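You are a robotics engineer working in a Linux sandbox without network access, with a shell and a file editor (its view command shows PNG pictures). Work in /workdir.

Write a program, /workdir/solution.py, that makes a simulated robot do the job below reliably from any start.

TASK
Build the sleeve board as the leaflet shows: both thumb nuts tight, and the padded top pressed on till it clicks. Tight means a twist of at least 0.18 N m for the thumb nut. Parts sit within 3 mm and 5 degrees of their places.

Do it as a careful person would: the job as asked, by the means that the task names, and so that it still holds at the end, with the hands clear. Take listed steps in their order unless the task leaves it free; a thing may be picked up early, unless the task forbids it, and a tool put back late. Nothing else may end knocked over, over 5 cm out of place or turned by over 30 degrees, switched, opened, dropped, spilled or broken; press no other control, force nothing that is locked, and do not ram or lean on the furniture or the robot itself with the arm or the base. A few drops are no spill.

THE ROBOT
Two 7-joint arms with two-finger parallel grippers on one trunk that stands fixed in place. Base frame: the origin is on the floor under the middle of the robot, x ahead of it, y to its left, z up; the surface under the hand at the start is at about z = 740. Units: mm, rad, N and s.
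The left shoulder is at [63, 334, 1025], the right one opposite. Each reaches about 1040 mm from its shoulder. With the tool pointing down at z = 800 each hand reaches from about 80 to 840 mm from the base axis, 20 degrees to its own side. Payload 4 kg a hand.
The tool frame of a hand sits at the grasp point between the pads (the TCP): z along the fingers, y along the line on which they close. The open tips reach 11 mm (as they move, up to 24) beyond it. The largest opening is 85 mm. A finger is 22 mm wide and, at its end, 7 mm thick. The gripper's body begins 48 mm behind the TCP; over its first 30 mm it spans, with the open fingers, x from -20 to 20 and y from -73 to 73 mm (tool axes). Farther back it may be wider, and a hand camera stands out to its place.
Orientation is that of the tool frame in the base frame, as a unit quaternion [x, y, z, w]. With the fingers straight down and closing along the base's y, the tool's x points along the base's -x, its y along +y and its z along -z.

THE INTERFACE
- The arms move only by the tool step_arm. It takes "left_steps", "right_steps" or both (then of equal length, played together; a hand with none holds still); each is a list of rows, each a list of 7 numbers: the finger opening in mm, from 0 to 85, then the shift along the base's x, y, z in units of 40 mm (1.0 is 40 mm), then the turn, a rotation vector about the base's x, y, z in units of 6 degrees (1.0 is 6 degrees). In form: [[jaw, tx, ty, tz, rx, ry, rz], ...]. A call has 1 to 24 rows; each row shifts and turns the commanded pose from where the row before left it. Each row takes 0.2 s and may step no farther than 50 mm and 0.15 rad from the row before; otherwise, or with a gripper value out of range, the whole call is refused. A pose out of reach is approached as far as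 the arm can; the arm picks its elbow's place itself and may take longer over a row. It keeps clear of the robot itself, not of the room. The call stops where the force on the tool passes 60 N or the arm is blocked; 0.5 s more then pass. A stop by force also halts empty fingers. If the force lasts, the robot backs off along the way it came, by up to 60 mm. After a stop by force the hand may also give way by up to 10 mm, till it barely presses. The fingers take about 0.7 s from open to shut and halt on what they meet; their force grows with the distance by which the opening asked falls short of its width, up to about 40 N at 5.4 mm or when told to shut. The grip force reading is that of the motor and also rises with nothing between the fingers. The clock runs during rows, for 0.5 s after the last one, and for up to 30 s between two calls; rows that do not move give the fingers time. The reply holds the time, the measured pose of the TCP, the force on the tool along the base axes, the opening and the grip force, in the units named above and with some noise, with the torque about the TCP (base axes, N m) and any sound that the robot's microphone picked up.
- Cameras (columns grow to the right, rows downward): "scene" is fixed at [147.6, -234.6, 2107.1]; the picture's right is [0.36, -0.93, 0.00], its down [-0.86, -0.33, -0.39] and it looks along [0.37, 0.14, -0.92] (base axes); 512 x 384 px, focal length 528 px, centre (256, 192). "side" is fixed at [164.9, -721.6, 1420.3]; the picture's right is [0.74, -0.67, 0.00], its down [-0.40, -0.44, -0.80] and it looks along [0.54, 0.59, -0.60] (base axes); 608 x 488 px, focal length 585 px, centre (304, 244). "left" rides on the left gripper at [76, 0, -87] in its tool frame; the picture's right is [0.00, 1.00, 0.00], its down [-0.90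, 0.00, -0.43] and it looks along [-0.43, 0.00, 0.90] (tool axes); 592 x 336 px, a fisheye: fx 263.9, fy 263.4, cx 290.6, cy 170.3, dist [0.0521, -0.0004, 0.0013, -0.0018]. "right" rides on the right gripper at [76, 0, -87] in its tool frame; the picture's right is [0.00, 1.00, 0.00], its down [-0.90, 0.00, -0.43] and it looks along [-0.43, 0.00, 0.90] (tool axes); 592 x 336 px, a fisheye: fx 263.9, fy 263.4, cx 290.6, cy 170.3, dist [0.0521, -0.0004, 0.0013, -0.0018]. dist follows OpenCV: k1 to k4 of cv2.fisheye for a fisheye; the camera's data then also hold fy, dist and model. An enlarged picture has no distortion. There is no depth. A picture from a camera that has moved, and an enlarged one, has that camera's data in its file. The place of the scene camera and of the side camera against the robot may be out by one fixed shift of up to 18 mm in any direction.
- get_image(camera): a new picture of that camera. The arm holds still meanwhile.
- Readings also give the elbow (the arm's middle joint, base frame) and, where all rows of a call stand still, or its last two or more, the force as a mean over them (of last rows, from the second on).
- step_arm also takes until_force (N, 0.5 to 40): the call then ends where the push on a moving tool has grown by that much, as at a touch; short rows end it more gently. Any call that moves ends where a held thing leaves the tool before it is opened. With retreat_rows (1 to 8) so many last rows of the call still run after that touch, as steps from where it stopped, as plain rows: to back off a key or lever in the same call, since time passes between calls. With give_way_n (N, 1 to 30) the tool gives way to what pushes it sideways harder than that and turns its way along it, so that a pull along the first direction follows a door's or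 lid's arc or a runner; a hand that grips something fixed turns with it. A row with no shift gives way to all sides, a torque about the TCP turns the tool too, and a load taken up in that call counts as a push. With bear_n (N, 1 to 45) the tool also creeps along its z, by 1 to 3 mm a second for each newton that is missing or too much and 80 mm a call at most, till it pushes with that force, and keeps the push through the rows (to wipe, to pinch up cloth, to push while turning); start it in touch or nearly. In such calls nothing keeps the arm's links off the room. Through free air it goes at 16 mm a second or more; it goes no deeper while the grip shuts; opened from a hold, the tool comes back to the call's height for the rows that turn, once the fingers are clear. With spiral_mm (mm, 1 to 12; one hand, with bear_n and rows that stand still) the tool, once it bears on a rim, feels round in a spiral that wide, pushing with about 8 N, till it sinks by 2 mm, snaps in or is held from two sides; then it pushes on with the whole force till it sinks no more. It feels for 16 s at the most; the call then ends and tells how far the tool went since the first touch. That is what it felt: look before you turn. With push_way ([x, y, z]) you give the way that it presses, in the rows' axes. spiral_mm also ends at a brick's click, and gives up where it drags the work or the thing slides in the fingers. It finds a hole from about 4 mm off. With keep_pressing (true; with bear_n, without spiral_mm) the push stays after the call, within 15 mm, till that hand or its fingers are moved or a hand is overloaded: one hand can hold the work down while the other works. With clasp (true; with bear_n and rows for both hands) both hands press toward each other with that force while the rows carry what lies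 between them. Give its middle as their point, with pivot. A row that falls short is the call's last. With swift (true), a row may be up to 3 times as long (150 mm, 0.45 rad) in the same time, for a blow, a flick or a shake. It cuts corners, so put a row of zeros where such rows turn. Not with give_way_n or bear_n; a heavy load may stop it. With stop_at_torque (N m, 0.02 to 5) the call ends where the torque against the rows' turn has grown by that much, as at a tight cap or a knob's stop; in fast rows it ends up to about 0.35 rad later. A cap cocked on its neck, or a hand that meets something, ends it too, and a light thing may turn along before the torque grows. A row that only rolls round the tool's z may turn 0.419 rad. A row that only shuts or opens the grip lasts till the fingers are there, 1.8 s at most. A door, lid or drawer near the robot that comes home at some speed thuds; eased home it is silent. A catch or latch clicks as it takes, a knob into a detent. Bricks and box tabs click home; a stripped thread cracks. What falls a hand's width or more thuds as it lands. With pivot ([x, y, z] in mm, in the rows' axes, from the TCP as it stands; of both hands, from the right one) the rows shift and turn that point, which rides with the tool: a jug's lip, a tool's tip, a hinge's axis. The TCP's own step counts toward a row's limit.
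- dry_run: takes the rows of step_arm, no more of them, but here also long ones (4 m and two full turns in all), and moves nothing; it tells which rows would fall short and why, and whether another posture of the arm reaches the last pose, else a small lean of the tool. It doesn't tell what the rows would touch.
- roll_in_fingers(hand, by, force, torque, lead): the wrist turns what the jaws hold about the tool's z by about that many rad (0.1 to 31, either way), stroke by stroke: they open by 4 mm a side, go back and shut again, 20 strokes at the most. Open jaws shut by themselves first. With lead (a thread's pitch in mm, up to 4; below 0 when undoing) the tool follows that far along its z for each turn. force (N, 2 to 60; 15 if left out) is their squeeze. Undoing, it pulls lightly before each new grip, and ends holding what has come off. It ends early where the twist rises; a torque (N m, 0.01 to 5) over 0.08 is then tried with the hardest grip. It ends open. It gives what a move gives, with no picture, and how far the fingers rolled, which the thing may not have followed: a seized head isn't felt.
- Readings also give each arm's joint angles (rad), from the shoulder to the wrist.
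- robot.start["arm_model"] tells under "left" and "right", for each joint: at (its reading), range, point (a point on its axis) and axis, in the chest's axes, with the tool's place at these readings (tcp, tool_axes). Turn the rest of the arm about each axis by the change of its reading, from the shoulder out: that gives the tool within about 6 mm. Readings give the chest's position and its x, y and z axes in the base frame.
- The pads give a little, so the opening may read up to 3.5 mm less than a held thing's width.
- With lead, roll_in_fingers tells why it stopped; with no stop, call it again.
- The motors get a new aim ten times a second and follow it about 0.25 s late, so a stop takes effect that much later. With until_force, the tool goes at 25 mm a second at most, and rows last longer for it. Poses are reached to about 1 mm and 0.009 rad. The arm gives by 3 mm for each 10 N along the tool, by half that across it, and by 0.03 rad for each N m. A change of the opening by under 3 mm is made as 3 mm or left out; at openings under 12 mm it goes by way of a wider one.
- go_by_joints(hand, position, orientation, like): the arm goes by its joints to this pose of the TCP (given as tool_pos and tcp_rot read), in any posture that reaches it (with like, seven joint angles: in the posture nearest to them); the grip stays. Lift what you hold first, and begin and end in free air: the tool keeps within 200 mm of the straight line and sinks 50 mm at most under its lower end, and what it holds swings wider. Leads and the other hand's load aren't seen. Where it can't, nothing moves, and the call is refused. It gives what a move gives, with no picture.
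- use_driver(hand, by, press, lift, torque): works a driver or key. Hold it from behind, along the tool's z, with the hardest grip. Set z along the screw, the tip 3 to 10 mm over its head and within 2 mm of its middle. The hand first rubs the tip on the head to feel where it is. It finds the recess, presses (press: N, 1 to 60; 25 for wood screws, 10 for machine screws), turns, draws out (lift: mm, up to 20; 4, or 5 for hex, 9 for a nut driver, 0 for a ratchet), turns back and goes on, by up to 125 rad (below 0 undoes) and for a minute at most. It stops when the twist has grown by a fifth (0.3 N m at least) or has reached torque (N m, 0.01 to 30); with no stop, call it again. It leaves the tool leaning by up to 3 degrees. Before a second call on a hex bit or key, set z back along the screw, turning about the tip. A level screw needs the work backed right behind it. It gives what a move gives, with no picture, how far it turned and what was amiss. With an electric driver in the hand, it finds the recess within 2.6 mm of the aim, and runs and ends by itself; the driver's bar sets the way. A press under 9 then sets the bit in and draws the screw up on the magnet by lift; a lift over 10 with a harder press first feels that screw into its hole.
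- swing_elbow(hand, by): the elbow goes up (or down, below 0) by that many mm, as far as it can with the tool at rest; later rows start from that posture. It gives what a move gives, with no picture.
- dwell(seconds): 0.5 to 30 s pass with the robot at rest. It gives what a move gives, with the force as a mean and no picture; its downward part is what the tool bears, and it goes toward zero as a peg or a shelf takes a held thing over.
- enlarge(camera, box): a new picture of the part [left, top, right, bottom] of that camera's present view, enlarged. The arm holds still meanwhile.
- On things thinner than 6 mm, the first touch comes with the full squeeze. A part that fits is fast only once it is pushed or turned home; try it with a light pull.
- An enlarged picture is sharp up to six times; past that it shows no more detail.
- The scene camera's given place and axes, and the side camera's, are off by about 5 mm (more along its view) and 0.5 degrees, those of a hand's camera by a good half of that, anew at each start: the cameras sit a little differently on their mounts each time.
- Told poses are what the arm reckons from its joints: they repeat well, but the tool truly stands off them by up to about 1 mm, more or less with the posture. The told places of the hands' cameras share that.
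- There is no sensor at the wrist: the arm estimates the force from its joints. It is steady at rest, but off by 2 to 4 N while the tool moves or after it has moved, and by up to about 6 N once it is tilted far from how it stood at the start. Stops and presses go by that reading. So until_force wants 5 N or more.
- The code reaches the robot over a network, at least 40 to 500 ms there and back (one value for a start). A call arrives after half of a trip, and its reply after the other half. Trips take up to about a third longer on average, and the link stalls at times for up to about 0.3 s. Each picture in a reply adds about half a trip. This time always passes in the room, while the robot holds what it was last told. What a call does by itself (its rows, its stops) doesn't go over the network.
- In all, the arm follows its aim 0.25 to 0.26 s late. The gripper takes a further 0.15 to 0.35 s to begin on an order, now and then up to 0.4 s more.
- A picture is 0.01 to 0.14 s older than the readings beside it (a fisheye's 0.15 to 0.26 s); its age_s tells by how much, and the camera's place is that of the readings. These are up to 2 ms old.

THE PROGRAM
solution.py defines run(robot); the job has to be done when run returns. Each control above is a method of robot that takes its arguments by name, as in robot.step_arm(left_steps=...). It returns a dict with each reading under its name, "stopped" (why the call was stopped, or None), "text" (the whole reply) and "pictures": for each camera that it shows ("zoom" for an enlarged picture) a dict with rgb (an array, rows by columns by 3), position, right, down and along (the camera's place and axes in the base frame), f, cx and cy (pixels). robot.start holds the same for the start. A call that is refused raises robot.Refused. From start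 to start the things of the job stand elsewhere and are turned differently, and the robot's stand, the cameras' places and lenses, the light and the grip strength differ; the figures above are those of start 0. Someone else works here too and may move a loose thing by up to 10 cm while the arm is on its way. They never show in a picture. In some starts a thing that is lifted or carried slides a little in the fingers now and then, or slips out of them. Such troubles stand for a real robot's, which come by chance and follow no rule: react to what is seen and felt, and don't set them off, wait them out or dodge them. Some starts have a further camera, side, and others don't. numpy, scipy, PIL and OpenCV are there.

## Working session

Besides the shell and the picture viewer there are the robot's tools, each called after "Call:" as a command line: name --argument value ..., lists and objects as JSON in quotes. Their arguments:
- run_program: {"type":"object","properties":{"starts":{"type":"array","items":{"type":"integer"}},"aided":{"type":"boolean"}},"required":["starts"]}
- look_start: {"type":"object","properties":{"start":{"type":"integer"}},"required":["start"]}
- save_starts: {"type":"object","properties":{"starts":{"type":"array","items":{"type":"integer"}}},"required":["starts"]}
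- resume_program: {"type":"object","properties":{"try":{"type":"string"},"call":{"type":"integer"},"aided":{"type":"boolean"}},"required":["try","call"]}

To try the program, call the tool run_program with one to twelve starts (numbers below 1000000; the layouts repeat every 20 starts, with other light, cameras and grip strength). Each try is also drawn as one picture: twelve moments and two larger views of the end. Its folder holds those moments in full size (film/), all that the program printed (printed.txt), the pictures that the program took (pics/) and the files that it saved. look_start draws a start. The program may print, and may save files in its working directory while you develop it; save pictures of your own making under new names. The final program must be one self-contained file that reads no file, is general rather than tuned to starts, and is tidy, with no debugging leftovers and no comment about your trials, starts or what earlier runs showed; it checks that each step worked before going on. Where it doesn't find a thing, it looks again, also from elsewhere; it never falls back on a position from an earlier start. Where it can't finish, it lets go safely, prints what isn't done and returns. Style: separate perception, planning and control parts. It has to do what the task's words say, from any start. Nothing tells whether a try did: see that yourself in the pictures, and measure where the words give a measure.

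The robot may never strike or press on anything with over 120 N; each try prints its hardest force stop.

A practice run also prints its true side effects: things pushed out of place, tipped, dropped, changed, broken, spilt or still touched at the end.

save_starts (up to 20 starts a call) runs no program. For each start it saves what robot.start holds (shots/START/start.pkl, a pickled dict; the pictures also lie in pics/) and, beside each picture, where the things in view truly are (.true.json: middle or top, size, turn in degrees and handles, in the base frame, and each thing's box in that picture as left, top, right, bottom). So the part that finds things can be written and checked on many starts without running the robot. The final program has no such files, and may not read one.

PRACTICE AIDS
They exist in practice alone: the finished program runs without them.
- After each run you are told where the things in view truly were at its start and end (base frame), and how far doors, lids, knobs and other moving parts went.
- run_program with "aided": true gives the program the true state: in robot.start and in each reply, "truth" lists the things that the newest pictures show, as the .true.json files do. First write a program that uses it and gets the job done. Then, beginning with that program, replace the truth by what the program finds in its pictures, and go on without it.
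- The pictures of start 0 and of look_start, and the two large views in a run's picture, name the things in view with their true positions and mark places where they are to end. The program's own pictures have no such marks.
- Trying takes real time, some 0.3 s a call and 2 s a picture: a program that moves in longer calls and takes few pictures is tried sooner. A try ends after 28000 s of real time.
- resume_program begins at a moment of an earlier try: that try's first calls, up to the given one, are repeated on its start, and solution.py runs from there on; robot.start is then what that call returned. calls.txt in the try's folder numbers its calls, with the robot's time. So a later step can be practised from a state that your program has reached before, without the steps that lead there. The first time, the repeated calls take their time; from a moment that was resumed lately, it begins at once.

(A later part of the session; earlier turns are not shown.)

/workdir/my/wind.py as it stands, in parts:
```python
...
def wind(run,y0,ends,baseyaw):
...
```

View /workdir/runs/022_start1401/film.png

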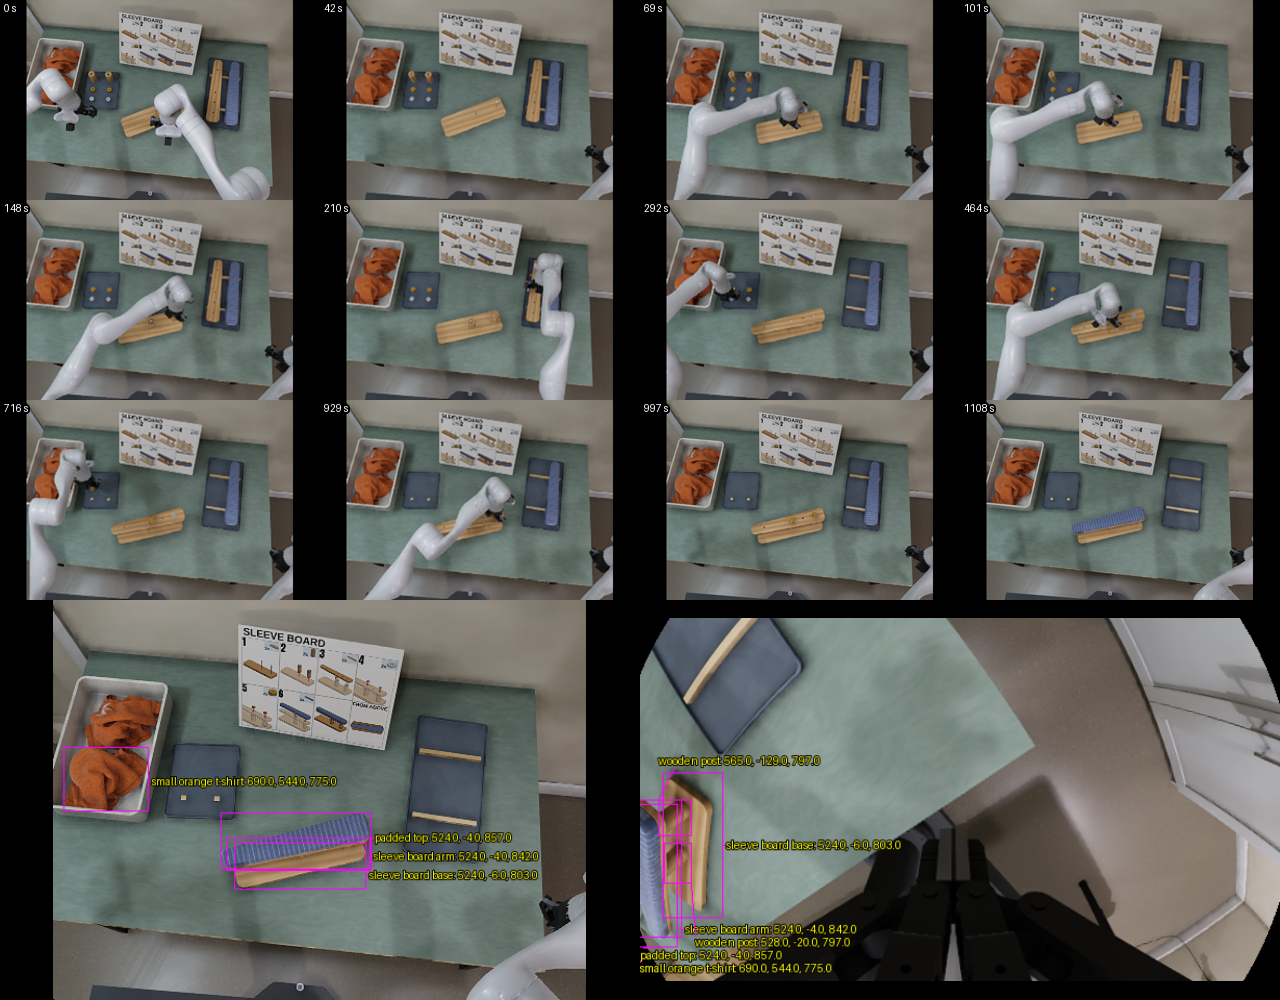

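```bash
cd /workdir && cat my/wind.py; cat my/rolls.py; ls runs/022_start1401
```

```text
exec(open('my/dev.py').read())
def wind(run,y0,ends,baseyaw):
    log=pickle.load(open(glob.glob(f'runs/{run}')[0]+'/log.pkl','rb')); out=[]; g=None; rel=[]
    force=[e['read']['left_grasp_force'] for e in log if e['load']=='post'][0]
    for e in log:
        if e['tag'].startswith('fetch_round'): g=np.degrees(hand_yaw(hpose(e)))
        if e['tag'].startswith('measure_load<is_on') and e['load']=='thumb nut': rel.append((g,np.degrees(hand_yaw(hpose(e))),np.degrees(Pose(*e['base']).yaw)))
    for (g,r,b),y in zip(rel[-2:],ends):
        w=lambda a,m=360:(a+m/2)%m-m/2
        out.append(f"mis{w(y0-g,45):6.1f} plain{w(y0+r-g-y+w(baseyaw-b)):6.1f} snapped{(r-y+w(baseyaw-b))%45:6.1f} {(r-y+w(baseyaw-b)+22.5)%45:6.1f}")
    print(run[-4:],force,' | '.join(out))
if __name__=='__main__':
  for s,y0,e,b in [(0,-87,(-140,-132),167),(1,-87,(-146,-145),-68),(2,-85,(-140,-156),172),(3,-80,(-128,-152),-170),(4,-99,(-160,-144),48),(5,-92,(120,-147),-15),(6,-106,(-162,-167),-22),(7,-84,(-136,-156),-153),(8,-87,(-144,-126),89),(9,-94,(-154,-136),67)]:
    wind(f'020_start130{s}',y0,e,b)
import re,sys,glob,pickle
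for r in sorted(glob.glob(f'runs/{sys.argv[1]}*')):
    o=''
    for l in open(r+'/trace.txt'):
        m=re.search(r"torqu=([\d.]+).*'fingers rolled': ([-\d.]+).*\}(.*)",l)
        if m: o+=('' if m[1]=='0.08' else 'F' if m[1]=='0.45' else 'P')+f'{float(m[2]):.2f}'.rstrip('0')+('*' if 'twist' in m[3] else '!'+m[3][:30] if m[3].strip() else '')+(' | ' if m[1]=='0.3' else ' ')
    L=pickle.load(open(r+'/log.pkl','rb')); g=[e['read']['left_grasp_force'] for e in L if e['load']=='post']
    print(r[-4:],g[:1],o)
calls.txt
film
film.png
log.pkl
pics
printed.txt
solution.py
trace.txt
```

```bash
cd /workdir && cat > /tmp/w.py <<'EOF'
__name__='x'
exec(open('my/wind.py').read())
for s,y0,e,b in [(0,-87,(-124,-144),166),(1,-87,(-128,-149),-72),(2,-85,(-148,-173),173),(3,-80,(-126,-150),-169),(4,-99,(-146,-147),49),(5,-92,(-141,-150),-15),(6,-106,(-160,-168),-23),(7,-84,(-142,-166),-152),(8,-87,(-134,-136),89),(9,-94,(-153,-134),67)]:
    wind(f'022_start140{s}',y0,e,b)
EOF
python3 /tmp/w.py; python3 my/rolls.py 022
```

```text
1400 37.0 mis  15.9 plain  15.4 snapped  44.5   22.0 | mis   7.8 plain  22.8 snapped  15.0   37.5
1401 31.0 mis  11.3 plain  12.3 snapped   1.0   23.5 | mis   3.8 plain  19.8 snapped  16.0   38.5
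1402 37.6 mis  -1.3 plain  29.9 snapped  31.3    8.8 | mis -10.6 plain  41.1 snapped   6.7   29.2
1403 27.9 mis  17.1 plain  13.8 snapped  41.6   19.1 | mis   9.1 plain  21.8 snapped  12.7   35.2
1404 31.8 mis   1.6 plain  22.3 snapped  20.7   43.2 | mis  -4.1 plain  27.1 snapped  31.1    8.6
1405 39.4 mis   4.5 plain  27.6 snapped  23.0    0.5 | mis  -4.3 plain  29.5 snapped  33.8   11.3
1406 33.2 mis -12.1 plain  23.2 snapped  35.3   12.8 | mis -15.5 plain  29.8 snapped   0.4   22.9
1407 43.7 mis   4.2 plain  28.8 snapped  24.6    2.1 | mis  -6.0 plain  32.4 snapped  38.5   16.0
1408 30.8 mis   8.2 plain  22.1 snapped  13.9   36.4 | mis  -0.1 plain  24.6 snapped  24.7    2.2
1409 32.9 mis  -8.4 plain  23.0 snapped  31.4    8.9 | mis   0.7 plain  24.4 snapped  23.7    1.2
1400 [37.0] 15.88 15.53 5.62* F0.8 F0.19* F0.02* P0.02* | 16.06 15.71 5.81* F0.33* F0.02* F0.8 P0.21* | 
1401 [31.0] 15.88 12.57 8.76* F0.8 F0.19* F0.8 P0.21* | 15.53 12.57 9.65* F0.42* F0.02* F0.8 P0.02* | 
1402 [37.6] 15.88 15.71 5.62* F0.8 F0.17* F0.02* P0.02* | 16.23 12.57 8.76* F0.8 F0.17* F0.8 P0.17* | 
1403 [27.9] 15.53 15.71 5.62* F0.8 F0.21* F0.17* P0.* | 15.88 15.53 5.62* F0.8 F0.8 F0.8 P0.04* | 
1404 [31.8] 15.71 15.53 5.62* F0.8 F0.8 F0.17* P0.02* | 15.53 15.71 5.62* F0.42* F0.8 F0.8 P0.35* | 
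1405 [39.4] 15.88 15.71 5.62* F0.8 F0.02* F0.26* P0.02* | 15.53 12.57 9.27* F0.17* F0.02* F0.02* P0.02* | 
1406 [33.2] 16.06 15.53 5.62* F0.8 F0.17* F0.8 P0.19* | 15.53 15.53 5.79* F0.49* F0.8 F0.17* P0.* | 
1407 [43.7] 16.06 15.53 5.62* F0.49* F0.02* F0.59* P0.17* | 16.06 12.57 8.76* F0.42* F0.02* F0.02* P0.02* | 
1408 [30.8] 15.53 12.57 9.65* F0.42* F0.8 F0.8 P0.8 | 0.* F0.8 F0.17* F0.8 P0.02* 15.71 12.57 8.76* F0.42* F0.8 F0.8 P0.35* | 
1409 [32.9] 15.88 12.57 8.74* F0.8 F0.17* F0.8 P0.17* | 15.88 12.57 8.76* F0.17* F0.8 F0.17* P0.02* | 
```

```bash
cd /workdir && cat src/a_head.py src/b_fit.py
```

```text
"""Builds the sleeve board: posts, arm, washers, thumb nuts and padded top, in the leaflet's order.

The file has four parts: geometry (frames and the shapes of the parts), perception (finding and
measuring parts in pictures), planning (reach, grips and free room) and control (the hands and
the steps of the job). Lengths are in mm and angles in rad.
"""
import itertools
from contextlib import suppress
from functools import partial

import cv2
import numpy as np
from scipy.ndimage import gaussian_filter1d
from scipy.optimize import least_squares
from scipy.spatial.transform import Rotation

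# ======================================================================================
# Geometry
# ======================================================================================

AHEAD = np.array([1.0, 0.0, 0.0])
UP = np.array([0.0, 0.0, 1.0])

TABLE_Z = 740.0
TRAY_Z = TABLE_Z + 6.0
PIN_Z = TABLE_Z + 14.0          # the washers lie on pins
BATTEN_Z = TABLE_Z + 20.0       # the long parts lie on battens
BASE_Z = TABLE_Z + 18.0
POST_Z = BASE_Z + 77.0
ARM_Z = POST_Z + 14.0
WASHER_Z = ARM_Z + 3.0
NUT_Z = WASHER_Z + 13.0
TOP_Z = ARM_Z + 26.0
BOLT_Z = TABLE_Z + 127.0

BOLTS_ON_BASE = (15.0, 130.0)   # along each board, from its middle towards its wide end
BOLT_HOLES = (17.5, 132.5)
PEG_HOLES = (75.0, -117.0)
PEG_LENGTH = 10.0
CLEAR_Z = TOP_Z + 12.0          # what is carried above this height clears all on the table
PITCH = 1.0
STRIPE_SPACING = 12.0           # on the padded top, on average; the pattern repeats after five


def wrap(angle):
    return (angle + np.pi) % (2 * np.pi) - np.pi


def direction(yaw):
    return np.array([np.cos(yaw), np.sin(yaw), 0.0])


def turn(vector):
    return Rotation.from_rotvec(vector).as_matrix()


def turn_between(first, second):
    """The rotation vector that takes the axes `first` to the axes `second`."""
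    return Rotation.from_matrix(second @ first.T).as_rotvec()


class Pose:
    """A rigid frame: its origin `at`, and its `axes` as columns."""

    def __init__(self, at, axes=None):
        self.at = np.array(at, float)
        self.axes = np.eye(3) if axes is None else np.array(axes, float)

    @staticmethod
    def level(at, yaw=0.0):
        return Pose(at, turn(yaw * UP))

    def __matmul__(self, other):
        return Pose(self.point(other.at), self.axes @ other.axes)

    def inverse(self):
        return Pose(-self.axes.T @ self.at, self.axes.T)

    def point(self, local):
        return np.asarray(local, float) @ self.axes.T + self.at

    def local(self, point):
        return (np.asarray(point, float) - self.at) @ self.axes

    def shifted(self, shift):
        return Pose(self.at + shift, self.axes)

    def at_height(self, z):
        return Pose([self.at[0], self.at[1], z], self.axes)

    def along(self, x, z):
        """The point at x along this frame, set to the height z."""
        return np.r_[self.point([x, 0, 0])[:2], z]

    def moved(self, twist):
        """Shifted by twist[:3] and turned about its origin by twist[3:]."""
        return Pose(self.at + twist[:3], turn(twist[3:]) @ self.axes)

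    def spun(self, angle):
        return Pose(self.at, turn(angle * UP) @ self.axes)

    @property
    def yaw(self):
        return np.arctan2(self.axes[1, 0], self.axes[0, 0])

    @property
    def tilt(self):
        return np.arccos(np.clip(self.axes[2, 2], -1, 1))


def pose_through(points, stations, z):
    """The level pose at height z that has these two points at these places along its x."""
    way = (points[1] - points[0]) * np.sign(stations[1] - stations[0])
    yaw = np.arctan2(way[1], way[0])
    return Pose.level(np.mean(points, 0) - np.mean(stations) * direction(yaw), yaw).at_height(z)


def ring(radius, z, count, x=0.0):
    """Points and tangents of a level circle."""
    angle = np.linspace(0, 2 * np.pi, count, endpoint=False)
    cos, sin = np.cos(angle), np.sin(angle)
    return np.c_[x + radius * cos, radius * sin, np.full(count, z)], np.c_[-sin, cos, 0 * cos]


class Shape:
    """Something whose lines can be looked for in a picture. It may have an `other_look` with other lines."""
    tint, stripes, other_look = None, (), None

    def edges(self, eye):
        """Points and tangents of the edges seen from `eye`, and which are the tinted outline."""
        return np.zeros((0, 3)), np.zeros((0, 3)), np.zeros(0, bool)


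class Round(Shape):
    """A turned part. Its origin is the middle of its top face.

    `rings` are the (radius, z) of edges that are seen all round from above. Of `skirts` only the
    near half is seen, and of `brows` the far one. `walls` are the (radius, z, z) of its cylinders.
    `underside` gives the rings that it shows when it lies upside down, if these are others.
    """

    def __init__(self, name, radius, height, rings, skirts=(), brows=(), walls=(), underside=None):
        self.name, self.radius, self.height = name, radius, height
        self.rings, self.skirts, self.brows, self.walls = rings, skirts, brows, walls
        if underside:
            self.other_look = Round(name, radius, height, underside, skirts, brows, walls)

    def edges(self, eye):
        parts = [ring(r, z, int(24 + 2 * r)) for r, z in self.rings]
        for halves, near, count in ((self.skirts, True, 24), (self.brows, False, 54)):
            for r, z in halves:
                points, tangents = ring(r, z, int(count + 2 * r))
                seen = (points[:, :2] @ eye[:2] > r * r) == near
                parts.append((points[seen], tangents[seen]))
        distance, bearing = np.hypot(eye[0], eye[1]), np.arctan2(eye[1], eye[0])
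        for r, upper, lower in self.walls:
            if distance > 1.5 * r:
                z = np.arange(upper, lower, -max(1.0, (upper - lower) / 14))
                for side in (-1, 1):
                    foot = r * direction(bearing + side * np.arccos(r / distance))
                    parts.append((foot + np.outer(z, UP), np.tile(UP, (len(z), 1))))
        points, tangents = (np.vstack(column) for column in zip(*parts))
        return points, tangents, np.zeros(len(points), bool)


class Toppled(Shape):
    """A turned part that lies on its side. Its origin is its middle, and x runs along its axis.

    `flank` gives distances from the middle and the part's radii there.
    """

    def __init__(self, upright, flank):
        self.name, self.radius, self.length, self.flank = upright.name, upright.radius, upright.height, flank
        self.upright, self.top_face = upright, Pose(-self.length / 2 * AHEAD, turn([0, -np.pi / 2, 0]))

    def edges(self, eye):
        half, bearing = self.length / 2 - 0.5, np.arctan2(eye[2], eye[1])
        span = np.arccos(min(self.radius / np.hypot(eye[1], eye[2]), 1.0))
        run, parts = np.linspace(-1, 1, 24), []
        for side in (-1, 1):
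            outward = np.roll(direction(bearing + side * span), 1)
            flank = np.outer(np.interp(abs(half * run), *self.flank), outward)
            parts.append((flank + np.outer(half * run, AHEAD), np.tile(AHEAD, (len(run), 1))))
            angle = bearing + np.pi * (side * eye[0] > half) + span * run
            rim = (self.radius - 0.5) * np.c_[0 * run, np.cos(angle), np.sin(angle)]
            parts.append((rim + side * half * AHEAD, np.cross(AHEAD, rim)))
        points, tangents = (np.vstack(column) for column in zip(*parts))
        return points, tangents, np.zeros(len(points), bool)


class Board(Shape):
    """A long part with rounded corners. Its origin is the middle of its top face, x to its wide end.

    `profile` lists the (inset, z) of its side from top to bottom, `holes` their (x, radius) and
    `stripes` the x of light lines across its face. `tint` weighs the log colours so that the
    board stands out from what is round it. With its side in the shade it shows only its face.
    """

    def __init__(self, name, length, widths, corners, profile, tint, holes=(), stripes=()):
        self.name, self.length, self.widths, self.holes = name, length, widths, holes
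        self.stripes = np.array([(x, y, 0.0) for x in stripes for y in (-13.5, -4.5, 4.5, 13.5)])
        self.profile, self.tint = np.array(profile, float), np.array(tint, np.float32)
        self.height = -self.profile[-1, 1]
        self.outline, self.normals = self._trace(corners)
        if len(profile) > 2:
            self.other_look = Board(name, length, widths, corners, profile[:2], tint, holes, stripes)

    def width_at(self, x):
        return np.interp(x, [-self.length / 2, self.length / 2], self.widths)

    def outside(self, pose, points):
        """How far points lie outside the board at this pose, seen from above; below zero inside."""
        x, y = np.moveaxis(pose.local(points)[..., :2], -1, 0)
        return np.maximum(np.abs(x) - self.length / 2, np.abs(y) - self.width_at(x) / 2)

    def _trace(self, corners, spacing=4.0):
        taper = np.arctan((self.widths[1] - self.widths[0]) / 2 / self.length)
        narrow, wide = corners
        x_narrow, x_wide = narrow - self.length / 2, self.length / 2 - wide
        y_narrow, y_wide = self.width_at(x_narrow) / 2 - narrow, self.width_at(x_wide) / 2 - wide
        side = np.pi / 2 + taper
        arcs = [(x_wide, y_wide, wide, 0, side), (x_narrow, y_narrow, narrow, side, np.pi),
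                (x_narrow, -y_narrow, narrow, np.pi, 2 * np.pi - side),
                (x_wide, -y_wide, wide, -side, 0)]
        knots = []
        for x, y, r, start, end in arcs + arcs[:1]:
            knots += [(x + r * np.cos(a), y + r * np.sin(a), np.cos(a), np.sin(a))
                      for a in np.linspace(start, end, 24)]
        knots = np.array(knots[:4 * 24 + 1])
        run = np.r_[0, np.cumsum(np.linalg.norm(np.diff(knots[:, :2], axis=0), axis=1))]
        even = np.column_stack([np.interp(np.arange(0, run[-1], spacing), run, k) for k in knots.T])
        return even[:, :2], even[:, 2:]

    def edges(self, eye):
        outward = ((self.outline - eye[:2]) * self.normals).sum(1)
        slope = (outward[:, None] - self.profile[:, 0]) / (eye[2] - self.profile[:, 1])
        inset, z = self.profile[slope.argmax(1)].T
        parts = [(np.c_[self.outline - inset[:, None] * self.normals, z],
                  np.c_[-self.normals[:, 1], self.normals[:, 0], 0 * z])]
        parts += [ring(r, 0.0, 20, x) for x, r in self.holes]
        points, tangents = (np.vstack(column) for column in zip(*parts))
        return points, tangents, np.arange(len(points)) < len(z)


class Cloth(Shape):
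    """The stripes of a board without its outline. They alone tell how it sits between the fingers."""

    def __init__(self, board):
        self.stripes = board.stripes


class Untinted(Shape):
    """The edges of a board's face, whatever lies behind them. That may be wood like its own."""

    def __init__(self, board):
        self.face = board.other_look

    def edges(self, eye):
        return self.face.edges(eye)


WOODEN = (1.0, -1.0, 0.0)
BLUE = (-0.8, 0.0, 0.8)

POST = Round("post", 18.0, 75.0, rings=[(17.2, 0), (18, -0.8), (5.6, 0), (3.6, -2)],
             skirts=[(18, -12), (18, -74.2)], walls=[(18, -1, -12), (18, -64, -74)])
WASHER = Round("washer", 12.0, 3.0, rings=[(11.65, 0), (4.1, 0), (3.5, -0.6)], skirts=[(12, -2.6)])
NUT = Round("thumb nut", 13.0, 13.0, rings=[(12, 0), (13, -1), (4.35, 0), (3.35, -1)],
            skirts=[(13, -12)], walls=[(13, -1, -12)], underside=[(12.8, -1), (4.35, 0), (3.35, -1)])
TOPPLED = {POST: Toppled(POST, ([0, 8, 20, 23.5, 26], [16.9, 17.0, 17.8, 16.6, 18.0])),
           NUT: Toppled(NUT, ([0], [12.9]))}
BOLT = Round("bolt", 3.0, 20.0, rings=[(2, 0)], brows=[(2.97, -1.5)], walls=[(2.97, -2, -10)])
PEG_HOLE = Round("peg hole", 4.3, 0.0, rings=[(4.3, 0)])
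POCKET = Round("pocket", 15.7, 0.0, rings=[(15.7, 0)])
BASE = Board("base", 340.0, (110.0, 110.0), (20.0, 20.0), [(1, 0), (0, -1), (0, -18)], WOODEN)
ARM = Board("arm", 365.0, (45.0, 70.0), (20.0, 22.0), [(1, 0), (0, -1), (0, -14)], WOODEN,
            holes=[(x, 3.55) for x in BOLT_HOLES] + [(x, PEG_HOLE.radius) for x in PEG_HOLES])
TOP = Board("padded top", 365.0, (45.0, 70.0), (20.0, 22.0), [(4.1, 0), (1, -4), (0, -8), (0, -26)], BLUE,
            stripes=[STRIPE_SPACING * k + 0.22 * (k % 5) - 140.7 for k in range(-1, 26)])
HELD_LOOK = {ARM: Untinted(ARM), TOP: Cloth(TOP)}

LYING_Z = {POST: TRAY_Z + POST.height, WASHER: PIN_Z + WASHER.height, NUT: TRAY_Z + NUT.height,
           ARM: BATTEN_Z + ARM.height, TOP: BATTEN_Z + TOP.height}
SEATED_Z = {POST: POST_Z, ARM: ARM_Z, WASHER: WASHER_Z, NUT: NUT_Z, TOP: TOP_Z}

# ======================================================================================
# Perception
# ======================================================================================

GOOD_FIT = 0.6                              # the share of a shape's lines that a picture has to show
SURVEY_HALF = np.array([230.0, 200.0])      # of the area in which one picture is searched for small parts
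LOOK_ALIKES = {WASHER: (NUT,), NUT: (WASHER,), TOPPLED[NUT]: (NUT,)}


class View:
    """A picture with its camera.

    `mount` is how the camera truly sits against its told place, `table_colour` the hue that the
    table has in this camera, and `blockers` are (pose, low, high) boxes that stand in the way.
    """

    def __init__(self, picture, mount=None, table_colour=None, blockers=()):
        self.picture, self.blockers = picture, list(blockers)
        self.told = Pose(picture["position"],
                         np.column_stack([picture[k] for k in ("right", "down", "along")]))
        self.camera = self.told if mount is None else self.told @ mount
        self.rgb = np.asarray(picture["rgb"], np.float32)
        self.log = np.log(self.rgb + 15.0)
        self.table_colour = table_colour
        self._tensors = {}

    def project(self, points):
        """Pixel coordinates of points; those behind the camera fall far outside the picture."""
        lens, local = self.picture, self.camera.local(points)
        if lens.get("model") == "fisheye":
            off = np.hypot(local[..., 0], local[..., 1]) + 1e-9
            angle = np.arctan2(off, local[..., 2])
            bent = angle * np.polyval(np.r_[lens["dist"][::-1], 1.0], angle ** 2)
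            flat = local[..., :2] * (bent / off)[..., None]
            flat[angle > 1.1] = 99.0
        else:
            flat = local[..., :2] / np.maximum(local[..., 2:], 1e-3)
        return flat * (lens["f"], lens.get("fy", lens["f"])) + (lens["cx"] - 0.5, lens["cy"] - 0.5)

    def inside(self, pixels, margin=0.0):
        rows, columns = self.rgb.shape[:2]
        return ((pixels >= margin) & (pixels <= np.array([columns, rows]) - 1 - margin)).all(-1)

    def sees(self, points, margin=0.0):
        """Which points lie in the picture with no blocker before them."""
        seen = self.inside(self.project(points), margin)
        for pose, low, high in self.blockers:
            eye = pose.local(self.camera.at)
            ray = pose.local(points) - eye + 1e-9
            first, second = (low - eye) / ray, (high - eye) / ray
            enter, leave = np.minimum(first, second).max(-1), np.maximum(first, second).min(-1)
            seen &= ~((enter < leave) & (leave > 0) & (enter < 1))
        return seen

    def sight_line(self, point):
        """The shift that raises a point by a millimetre and leaves its place in the picture."""
        return (point - self.camera.at) / (point - self.camera.at)[2]

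    def scale(self, point):
        """Pixels to a millimetre at this point."""
        return self.picture["f"] / np.linalg.norm(point - self.camera.at)

    def hues(self, points):
        """Redness (red over green), warmth (green over blue) and lightness, against the table's."""
        red, green, blue = np.moveaxis(sample(self.log, self.project(points)), -1, 0)
        hues = np.stack([red - green, green - blue, (red + green + blue) / 3], -1)
        if self.table_colour is None:
            table = level_grid([550, 0, TABLE_Z], (250, 500), 10).reshape(-1, 3)
            self.table_colour = np.zeros(3)
            found = self.hues(table[self.sees(table)])
            self.table_colour = np.median(found[found[:, 0] < np.percentile(found[:, 0], 50)], 0)
        return hues - self.table_colour

    def tensor(self, blur):
        """The colour gradient's tensor (xx, xy, yy) at every pixel."""
        if blur not in self._tensors:
            self._tensors[blur] = gradient_tensor(self.log, blur)
        return self._tensors[blur]


def sample(image, pixels):
    shape = pixels.shape[:-1]
    flat = np.clip(pixels, -1e4, 1e4).astype(np.float32).reshape(-1, 2)
    count, width = len(flat), 1024
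    flat = np.pad(flat, ((0, width - count % width), (0, 0))).reshape(-1, width, 2)
    values = cv2.remap(image, flat, None, cv2.INTER_LINEAR, borderMode=cv2.BORDER_REPLICATE)
    return values.reshape(flat.shape[0] * width, -1)[:count].reshape(shape + image.shape[2:])


def gradient_tensor(image, blur):
    """Scaled so that a sharp step of height h gives about h squared across it."""
    smooth = cv2.GaussianBlur(image, (0, 0), blur)
    gx, gy = (cv2.Sobel(smooth, -1, 1 - k, k, scale=2.5 * np.hypot(blur, 1.0) / 8) for k in (0, 1))
    return np.dstack([(gx * gx).mean(2), (gx * gy).mean(2), (gy * gy).mean(2)])


def image_normals(view, points, tangents):
    along = view.project(points + 0.1 * tangents) - view.project(points)
    return along[:, ::-1] * [-1, 1] / (np.linalg.norm(along, axis=1, keepdims=True) + 1e-12)


def edge_pixels(view, shape, pose):
    """The shape's edges at this pose: points, their pixels and image normals, and outline flags."""
    points, tangents, outline = shape.edges(pose.local(view.camera.at))
    points = pose.point(points)
    return points, view.project(points), image_normals(view, points, tangents @ pose.axes.T), outline


def summit(before, here, after):
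    """Where a peak lies between three samples, counted from the middle one."""
    return np.clip((before - after) / (2 * np.minimum(before + after - 2 * here, -1e-6)), -1, 1)


def nearest_edges(view, shape, pixels, normals, outline, reach):
    """For each edge point: how far along its normal the picture's edge lies, and its contrast."""
    step = 0.5
    offsets = np.arange(-reach - 3, reach + 3 + step, step)
    sideways = np.c_[normals[:, 1], -normals[:, 0]]
    line = pixels[:, None] + offsets[:, None] * normals[:, None]
    colour = np.mean([sample(view.rgb, line + k * sideways[:, None]) for k in (-1.5, 0, 1.5)], 0)
    rise = (colour[:, 4:] - colour[:, :-4])[:, 4:-4]
    level = (colour[:, 12:] + colour[:, :-12]).mean(2) / 2 + 15.0
    slope = np.sqrt((rise ** 2).mean(2))
    contrast = slope / level
    if shape.tint is not None:
        tint = np.log(colour + 15.0) @ shape.tint
        drop = tint[:, :-12] - tint[:, 12:]
        contrast = np.where(outline[:, None], contrast * np.clip(drop / 0.05 - 0.4, 0, 1), contrast)
    offsets = offsets[6:-6]
    before, here, after = slope[:, :-2], slope[:, 1:-1], slope[:, 2:]
    peak = (here >= before) & (here > after)
    contrast = contrast[:, 1:-1] * peak
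    merit = contrast / (contrast + 0.15) * np.exp(-(offsets[1:-1] / reach) ** 2)
    rows, best = np.arange(len(pixels)), merit.argmax(1)
    return offsets[1:-1][best] + step * summit(before, here, after)[rows, best], contrast[rows, best]


def nearest_stripes(view, shape, pose):
    """The stripes' points in sight, where the picture has each of them, and its contrast."""
    step = 0.25
    patch = level_grid([0, 0, 0], (7.5, 4.5), step)[:, ::2] @ pose.axes.T
    points = pose.point(shape.stripes)
    points = points[view.sees(points[:, None, None] + patch[15:-1:15, ::9]).all((1, 2))]
    if not len(points):
        return points, points, np.zeros(0)
    red = sample(view.log, view.project(points[:, None, None] + patch))[..., 0].mean(2)
    ridge = -25 * gaussian_filter1d(red - red.mean(1, keepdims=True), 5, order=2)[:, 11:-11]
    rows, best = np.arange(len(points)), ridge[:, 1:-1].argmax(1) + 1
    before, here, after = (ridge[rows, best + k] for k in (-1, 0, 1))
    shifts = step * (best - ridge.shape[1] // 2 + summit(before, here, after))
    return points, points + np.outer(shifts, pose.axes[:, 0]), np.maximum(here, 0)


def compare(view, shape, pose, reach):
    """The shape's lines in sight: points, image normals, the picture's offsets and contrasts."""
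    points, pixels, normals, outline = edge_pixels(view, shape, pose)
    gaps, contrast = nearest_edges(view, shape, pixels, normals, outline, reach)
    lines = [column[view.sees(points, 4)] for column in (points, normals, gaps, contrast)]
    if len(shape.stripes):
        points, found, contrast = nearest_stripes(view, shape, pose)
        normals = image_normals(view, points, pose.axes[:, 1])
        gaps = ((view.project(found) - view.project(points)) * normals).sum(1)
        lines = [np.concatenate(pair) for pair in zip(lines, (points, normals, gaps, contrast))]
    return lines


def freedom(x=0.0, y=0.0, z=0.0, roll=0.0, pitch=0.0, yaw=0.0, axes=np.eye(3)):
    """Twists along and about these axes, each as large as the doubt about it."""
    twists = np.kron(np.eye(2), axes.T) * np.array([x, y, z, roll, pitch, yaw])[:, None]
    return twists[twists.any(1)]


def displaced(points, centre, twists):
    """The points after each of these small twists about the centre."""
    return points + twists[:, None, :3] + np.cross(twists[:, None, 3:], points - centre)


def edge_evidence(view, pixels, normals, blur):
    """From 0 to 1: how clearly the picture has edges with these normals at these pixels."""
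    xx, xy, yy = np.moveaxis(sample(view.tensor(blur), pixels), -1, 0)
    across = xx * normals[:, 0] ** 2 + 2 * xy * normals.prod(1) + yy * normals[:, 1] ** 2
    contrast = np.maximum(2 * across - xx - yy, 0) ** 0.5
    return contrast / (contrast + 0.12) * view.inside(pixels)


def search(view, shape, pose, free, keep):
    """The poses within the twists `free` at which the shape's edges lie best on the picture's."""
    points, _, normals, _ = edge_pixels(view, shape, pose)
    if len(shape.stripes):
        borders = pose.point(shape.stripes + np.outer((-1) ** np.arange(len(shape.stripes)), [1.2, 0, 0]))
        points, normals = np.r_[points, borders], np.r_[normals, image_normals(view, borders, pose.axes[:, 1])]
    points, normals = (column[view.sees(points)] for column in (points, normals))
    if not len(points):
        return [pose]
    spans = np.abs(((view.project(displaced(points, pose.at, free)) - view.project(points)) * normals).sum(2))
    for blur in (1.5, 2.0, 3.0, 4.0, 6.0, 9.0):
        counts = (np.percentile(spans, 90, axis=1) / (1.2 * blur) + 0.5).astype(int)
        if np.prod(2 * counts + 1.0) * len(points) < 3e6:
            break
    else:
        return [pose]
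    cells = np.indices(2 * counts + 1).reshape(len(counts), -1).T - counts
    twists = cells / np.maximum(counts, 1) @ free
    score = edge_evidence(view, view.project(displaced(points, pose.at, twists)), normals, blur).mean(1)
    poses = []
    for _ in range(keep):
        best = score.argmax()
        poses += [pose.moved(twists[best])] * bool(score[best] >= 0)
        score[np.abs(cells - cells[best]).max(1) < 5] = -1
    return poses


def refine(view, shape, start, free, reaches=(8, 5, 3, 2, 2)):
    """Fits the shape to the picture's lines. Returns its pose and the share of lines that agree."""
    amounts = np.zeros(len(free))
    for reach in reaches + (None,):
        pose = start.moved(amounts @ free)
        points, normals, gaps, contrast = compare(view, shape, pose, reach or 2)
        if len(points) < 15:
            return pose, 0.0
        if reach is None:
            return pose, float(np.mean((np.abs(gaps) < 1.2) & (contrast > 0.04)))
        nudged = view.project(displaced(points, pose.at, 1e-2 * free))
        slopes = 1e2 * ((nudged - view.project(points)) * normals).sum(2).T
        change = np.zeros(len(free))
        for tolerance in (reach, reach / 2, reach / 4):
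            weights = contrast ** 2 / (contrast ** 2 + 0.08 ** 2)
            weights = weights / (1 + ((gaps - slopes @ change) / tolerance) ** 2) ** 2
            change = np.linalg.solve(slopes.T * weights @ slopes + np.eye(len(free)),
                                     slopes.T * weights @ gaps - amounts)
        amounts = amounts + change


def best_fit(fits):
    return max(fits, key=lambda fit: fit[-1])


def measure(view, shape, guess, free, keep=3):
    """The shape's pose within the twists `free` of the guess, and the fit's quality from 0 to 1."""
    fit = best_fit(refine(view, shape, start, free) for start in search(view, shape, guess, free, keep))
    if shape.other_look and fit[1] < (0.92 if isinstance(shape, Board) else 0.72):
        return best_fit([fit, measure(view, shape.other_look, guess, free, keep)])
    return fit


def measure_upright(view, shape, guess, doubt, z_doubt=0.0):
    """Measures an upright round part whose top lies within `doubt` of `guess`."""
    return measure(view, shape, Pose(guess), freedom(x=doubt, y=doubt, z=z_doubt))


def solve_mount(sightings, heights):
    """How a hand camera sits, from marks of known height seen from several sides.

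    A sighting is (told camera pose, mark number, the mark in the camera's frame).
    Returns the mount, the marks' places and the miss of each sighting in mm.
    """
    def mount_of(x):
        return Pose(x[:3], turn(x[3:6]))

    def misses(x):
        marks = x[6:].reshape(-1, 3)
        found = np.array([(told @ mount_of(x)).local(marks[k]) for told, k, _ in sightings])
        return np.cross(found, rays)

    def residuals(x):
        return np.r_[misses(x).ravel() / 0.2, x[:3] / 6.0, x[3:6] / 0.006, (x[8::3] - heights) / 0.2]

    rays = np.array([seen / np.linalg.norm(seen) for _, _, seen in sightings])
    places = np.zeros((len(heights), 3))
    for told, k, seen in sightings:
        places[k] = told.point(seen)
    x = least_squares(residuals, np.r_[np.zeros(6), places.ravel()], loss="soft_l1", x_scale="jac").x
    return mount_of(x), x[6:].reshape(-1, 3), np.linalg.norm(misses(x), axis=1)
```

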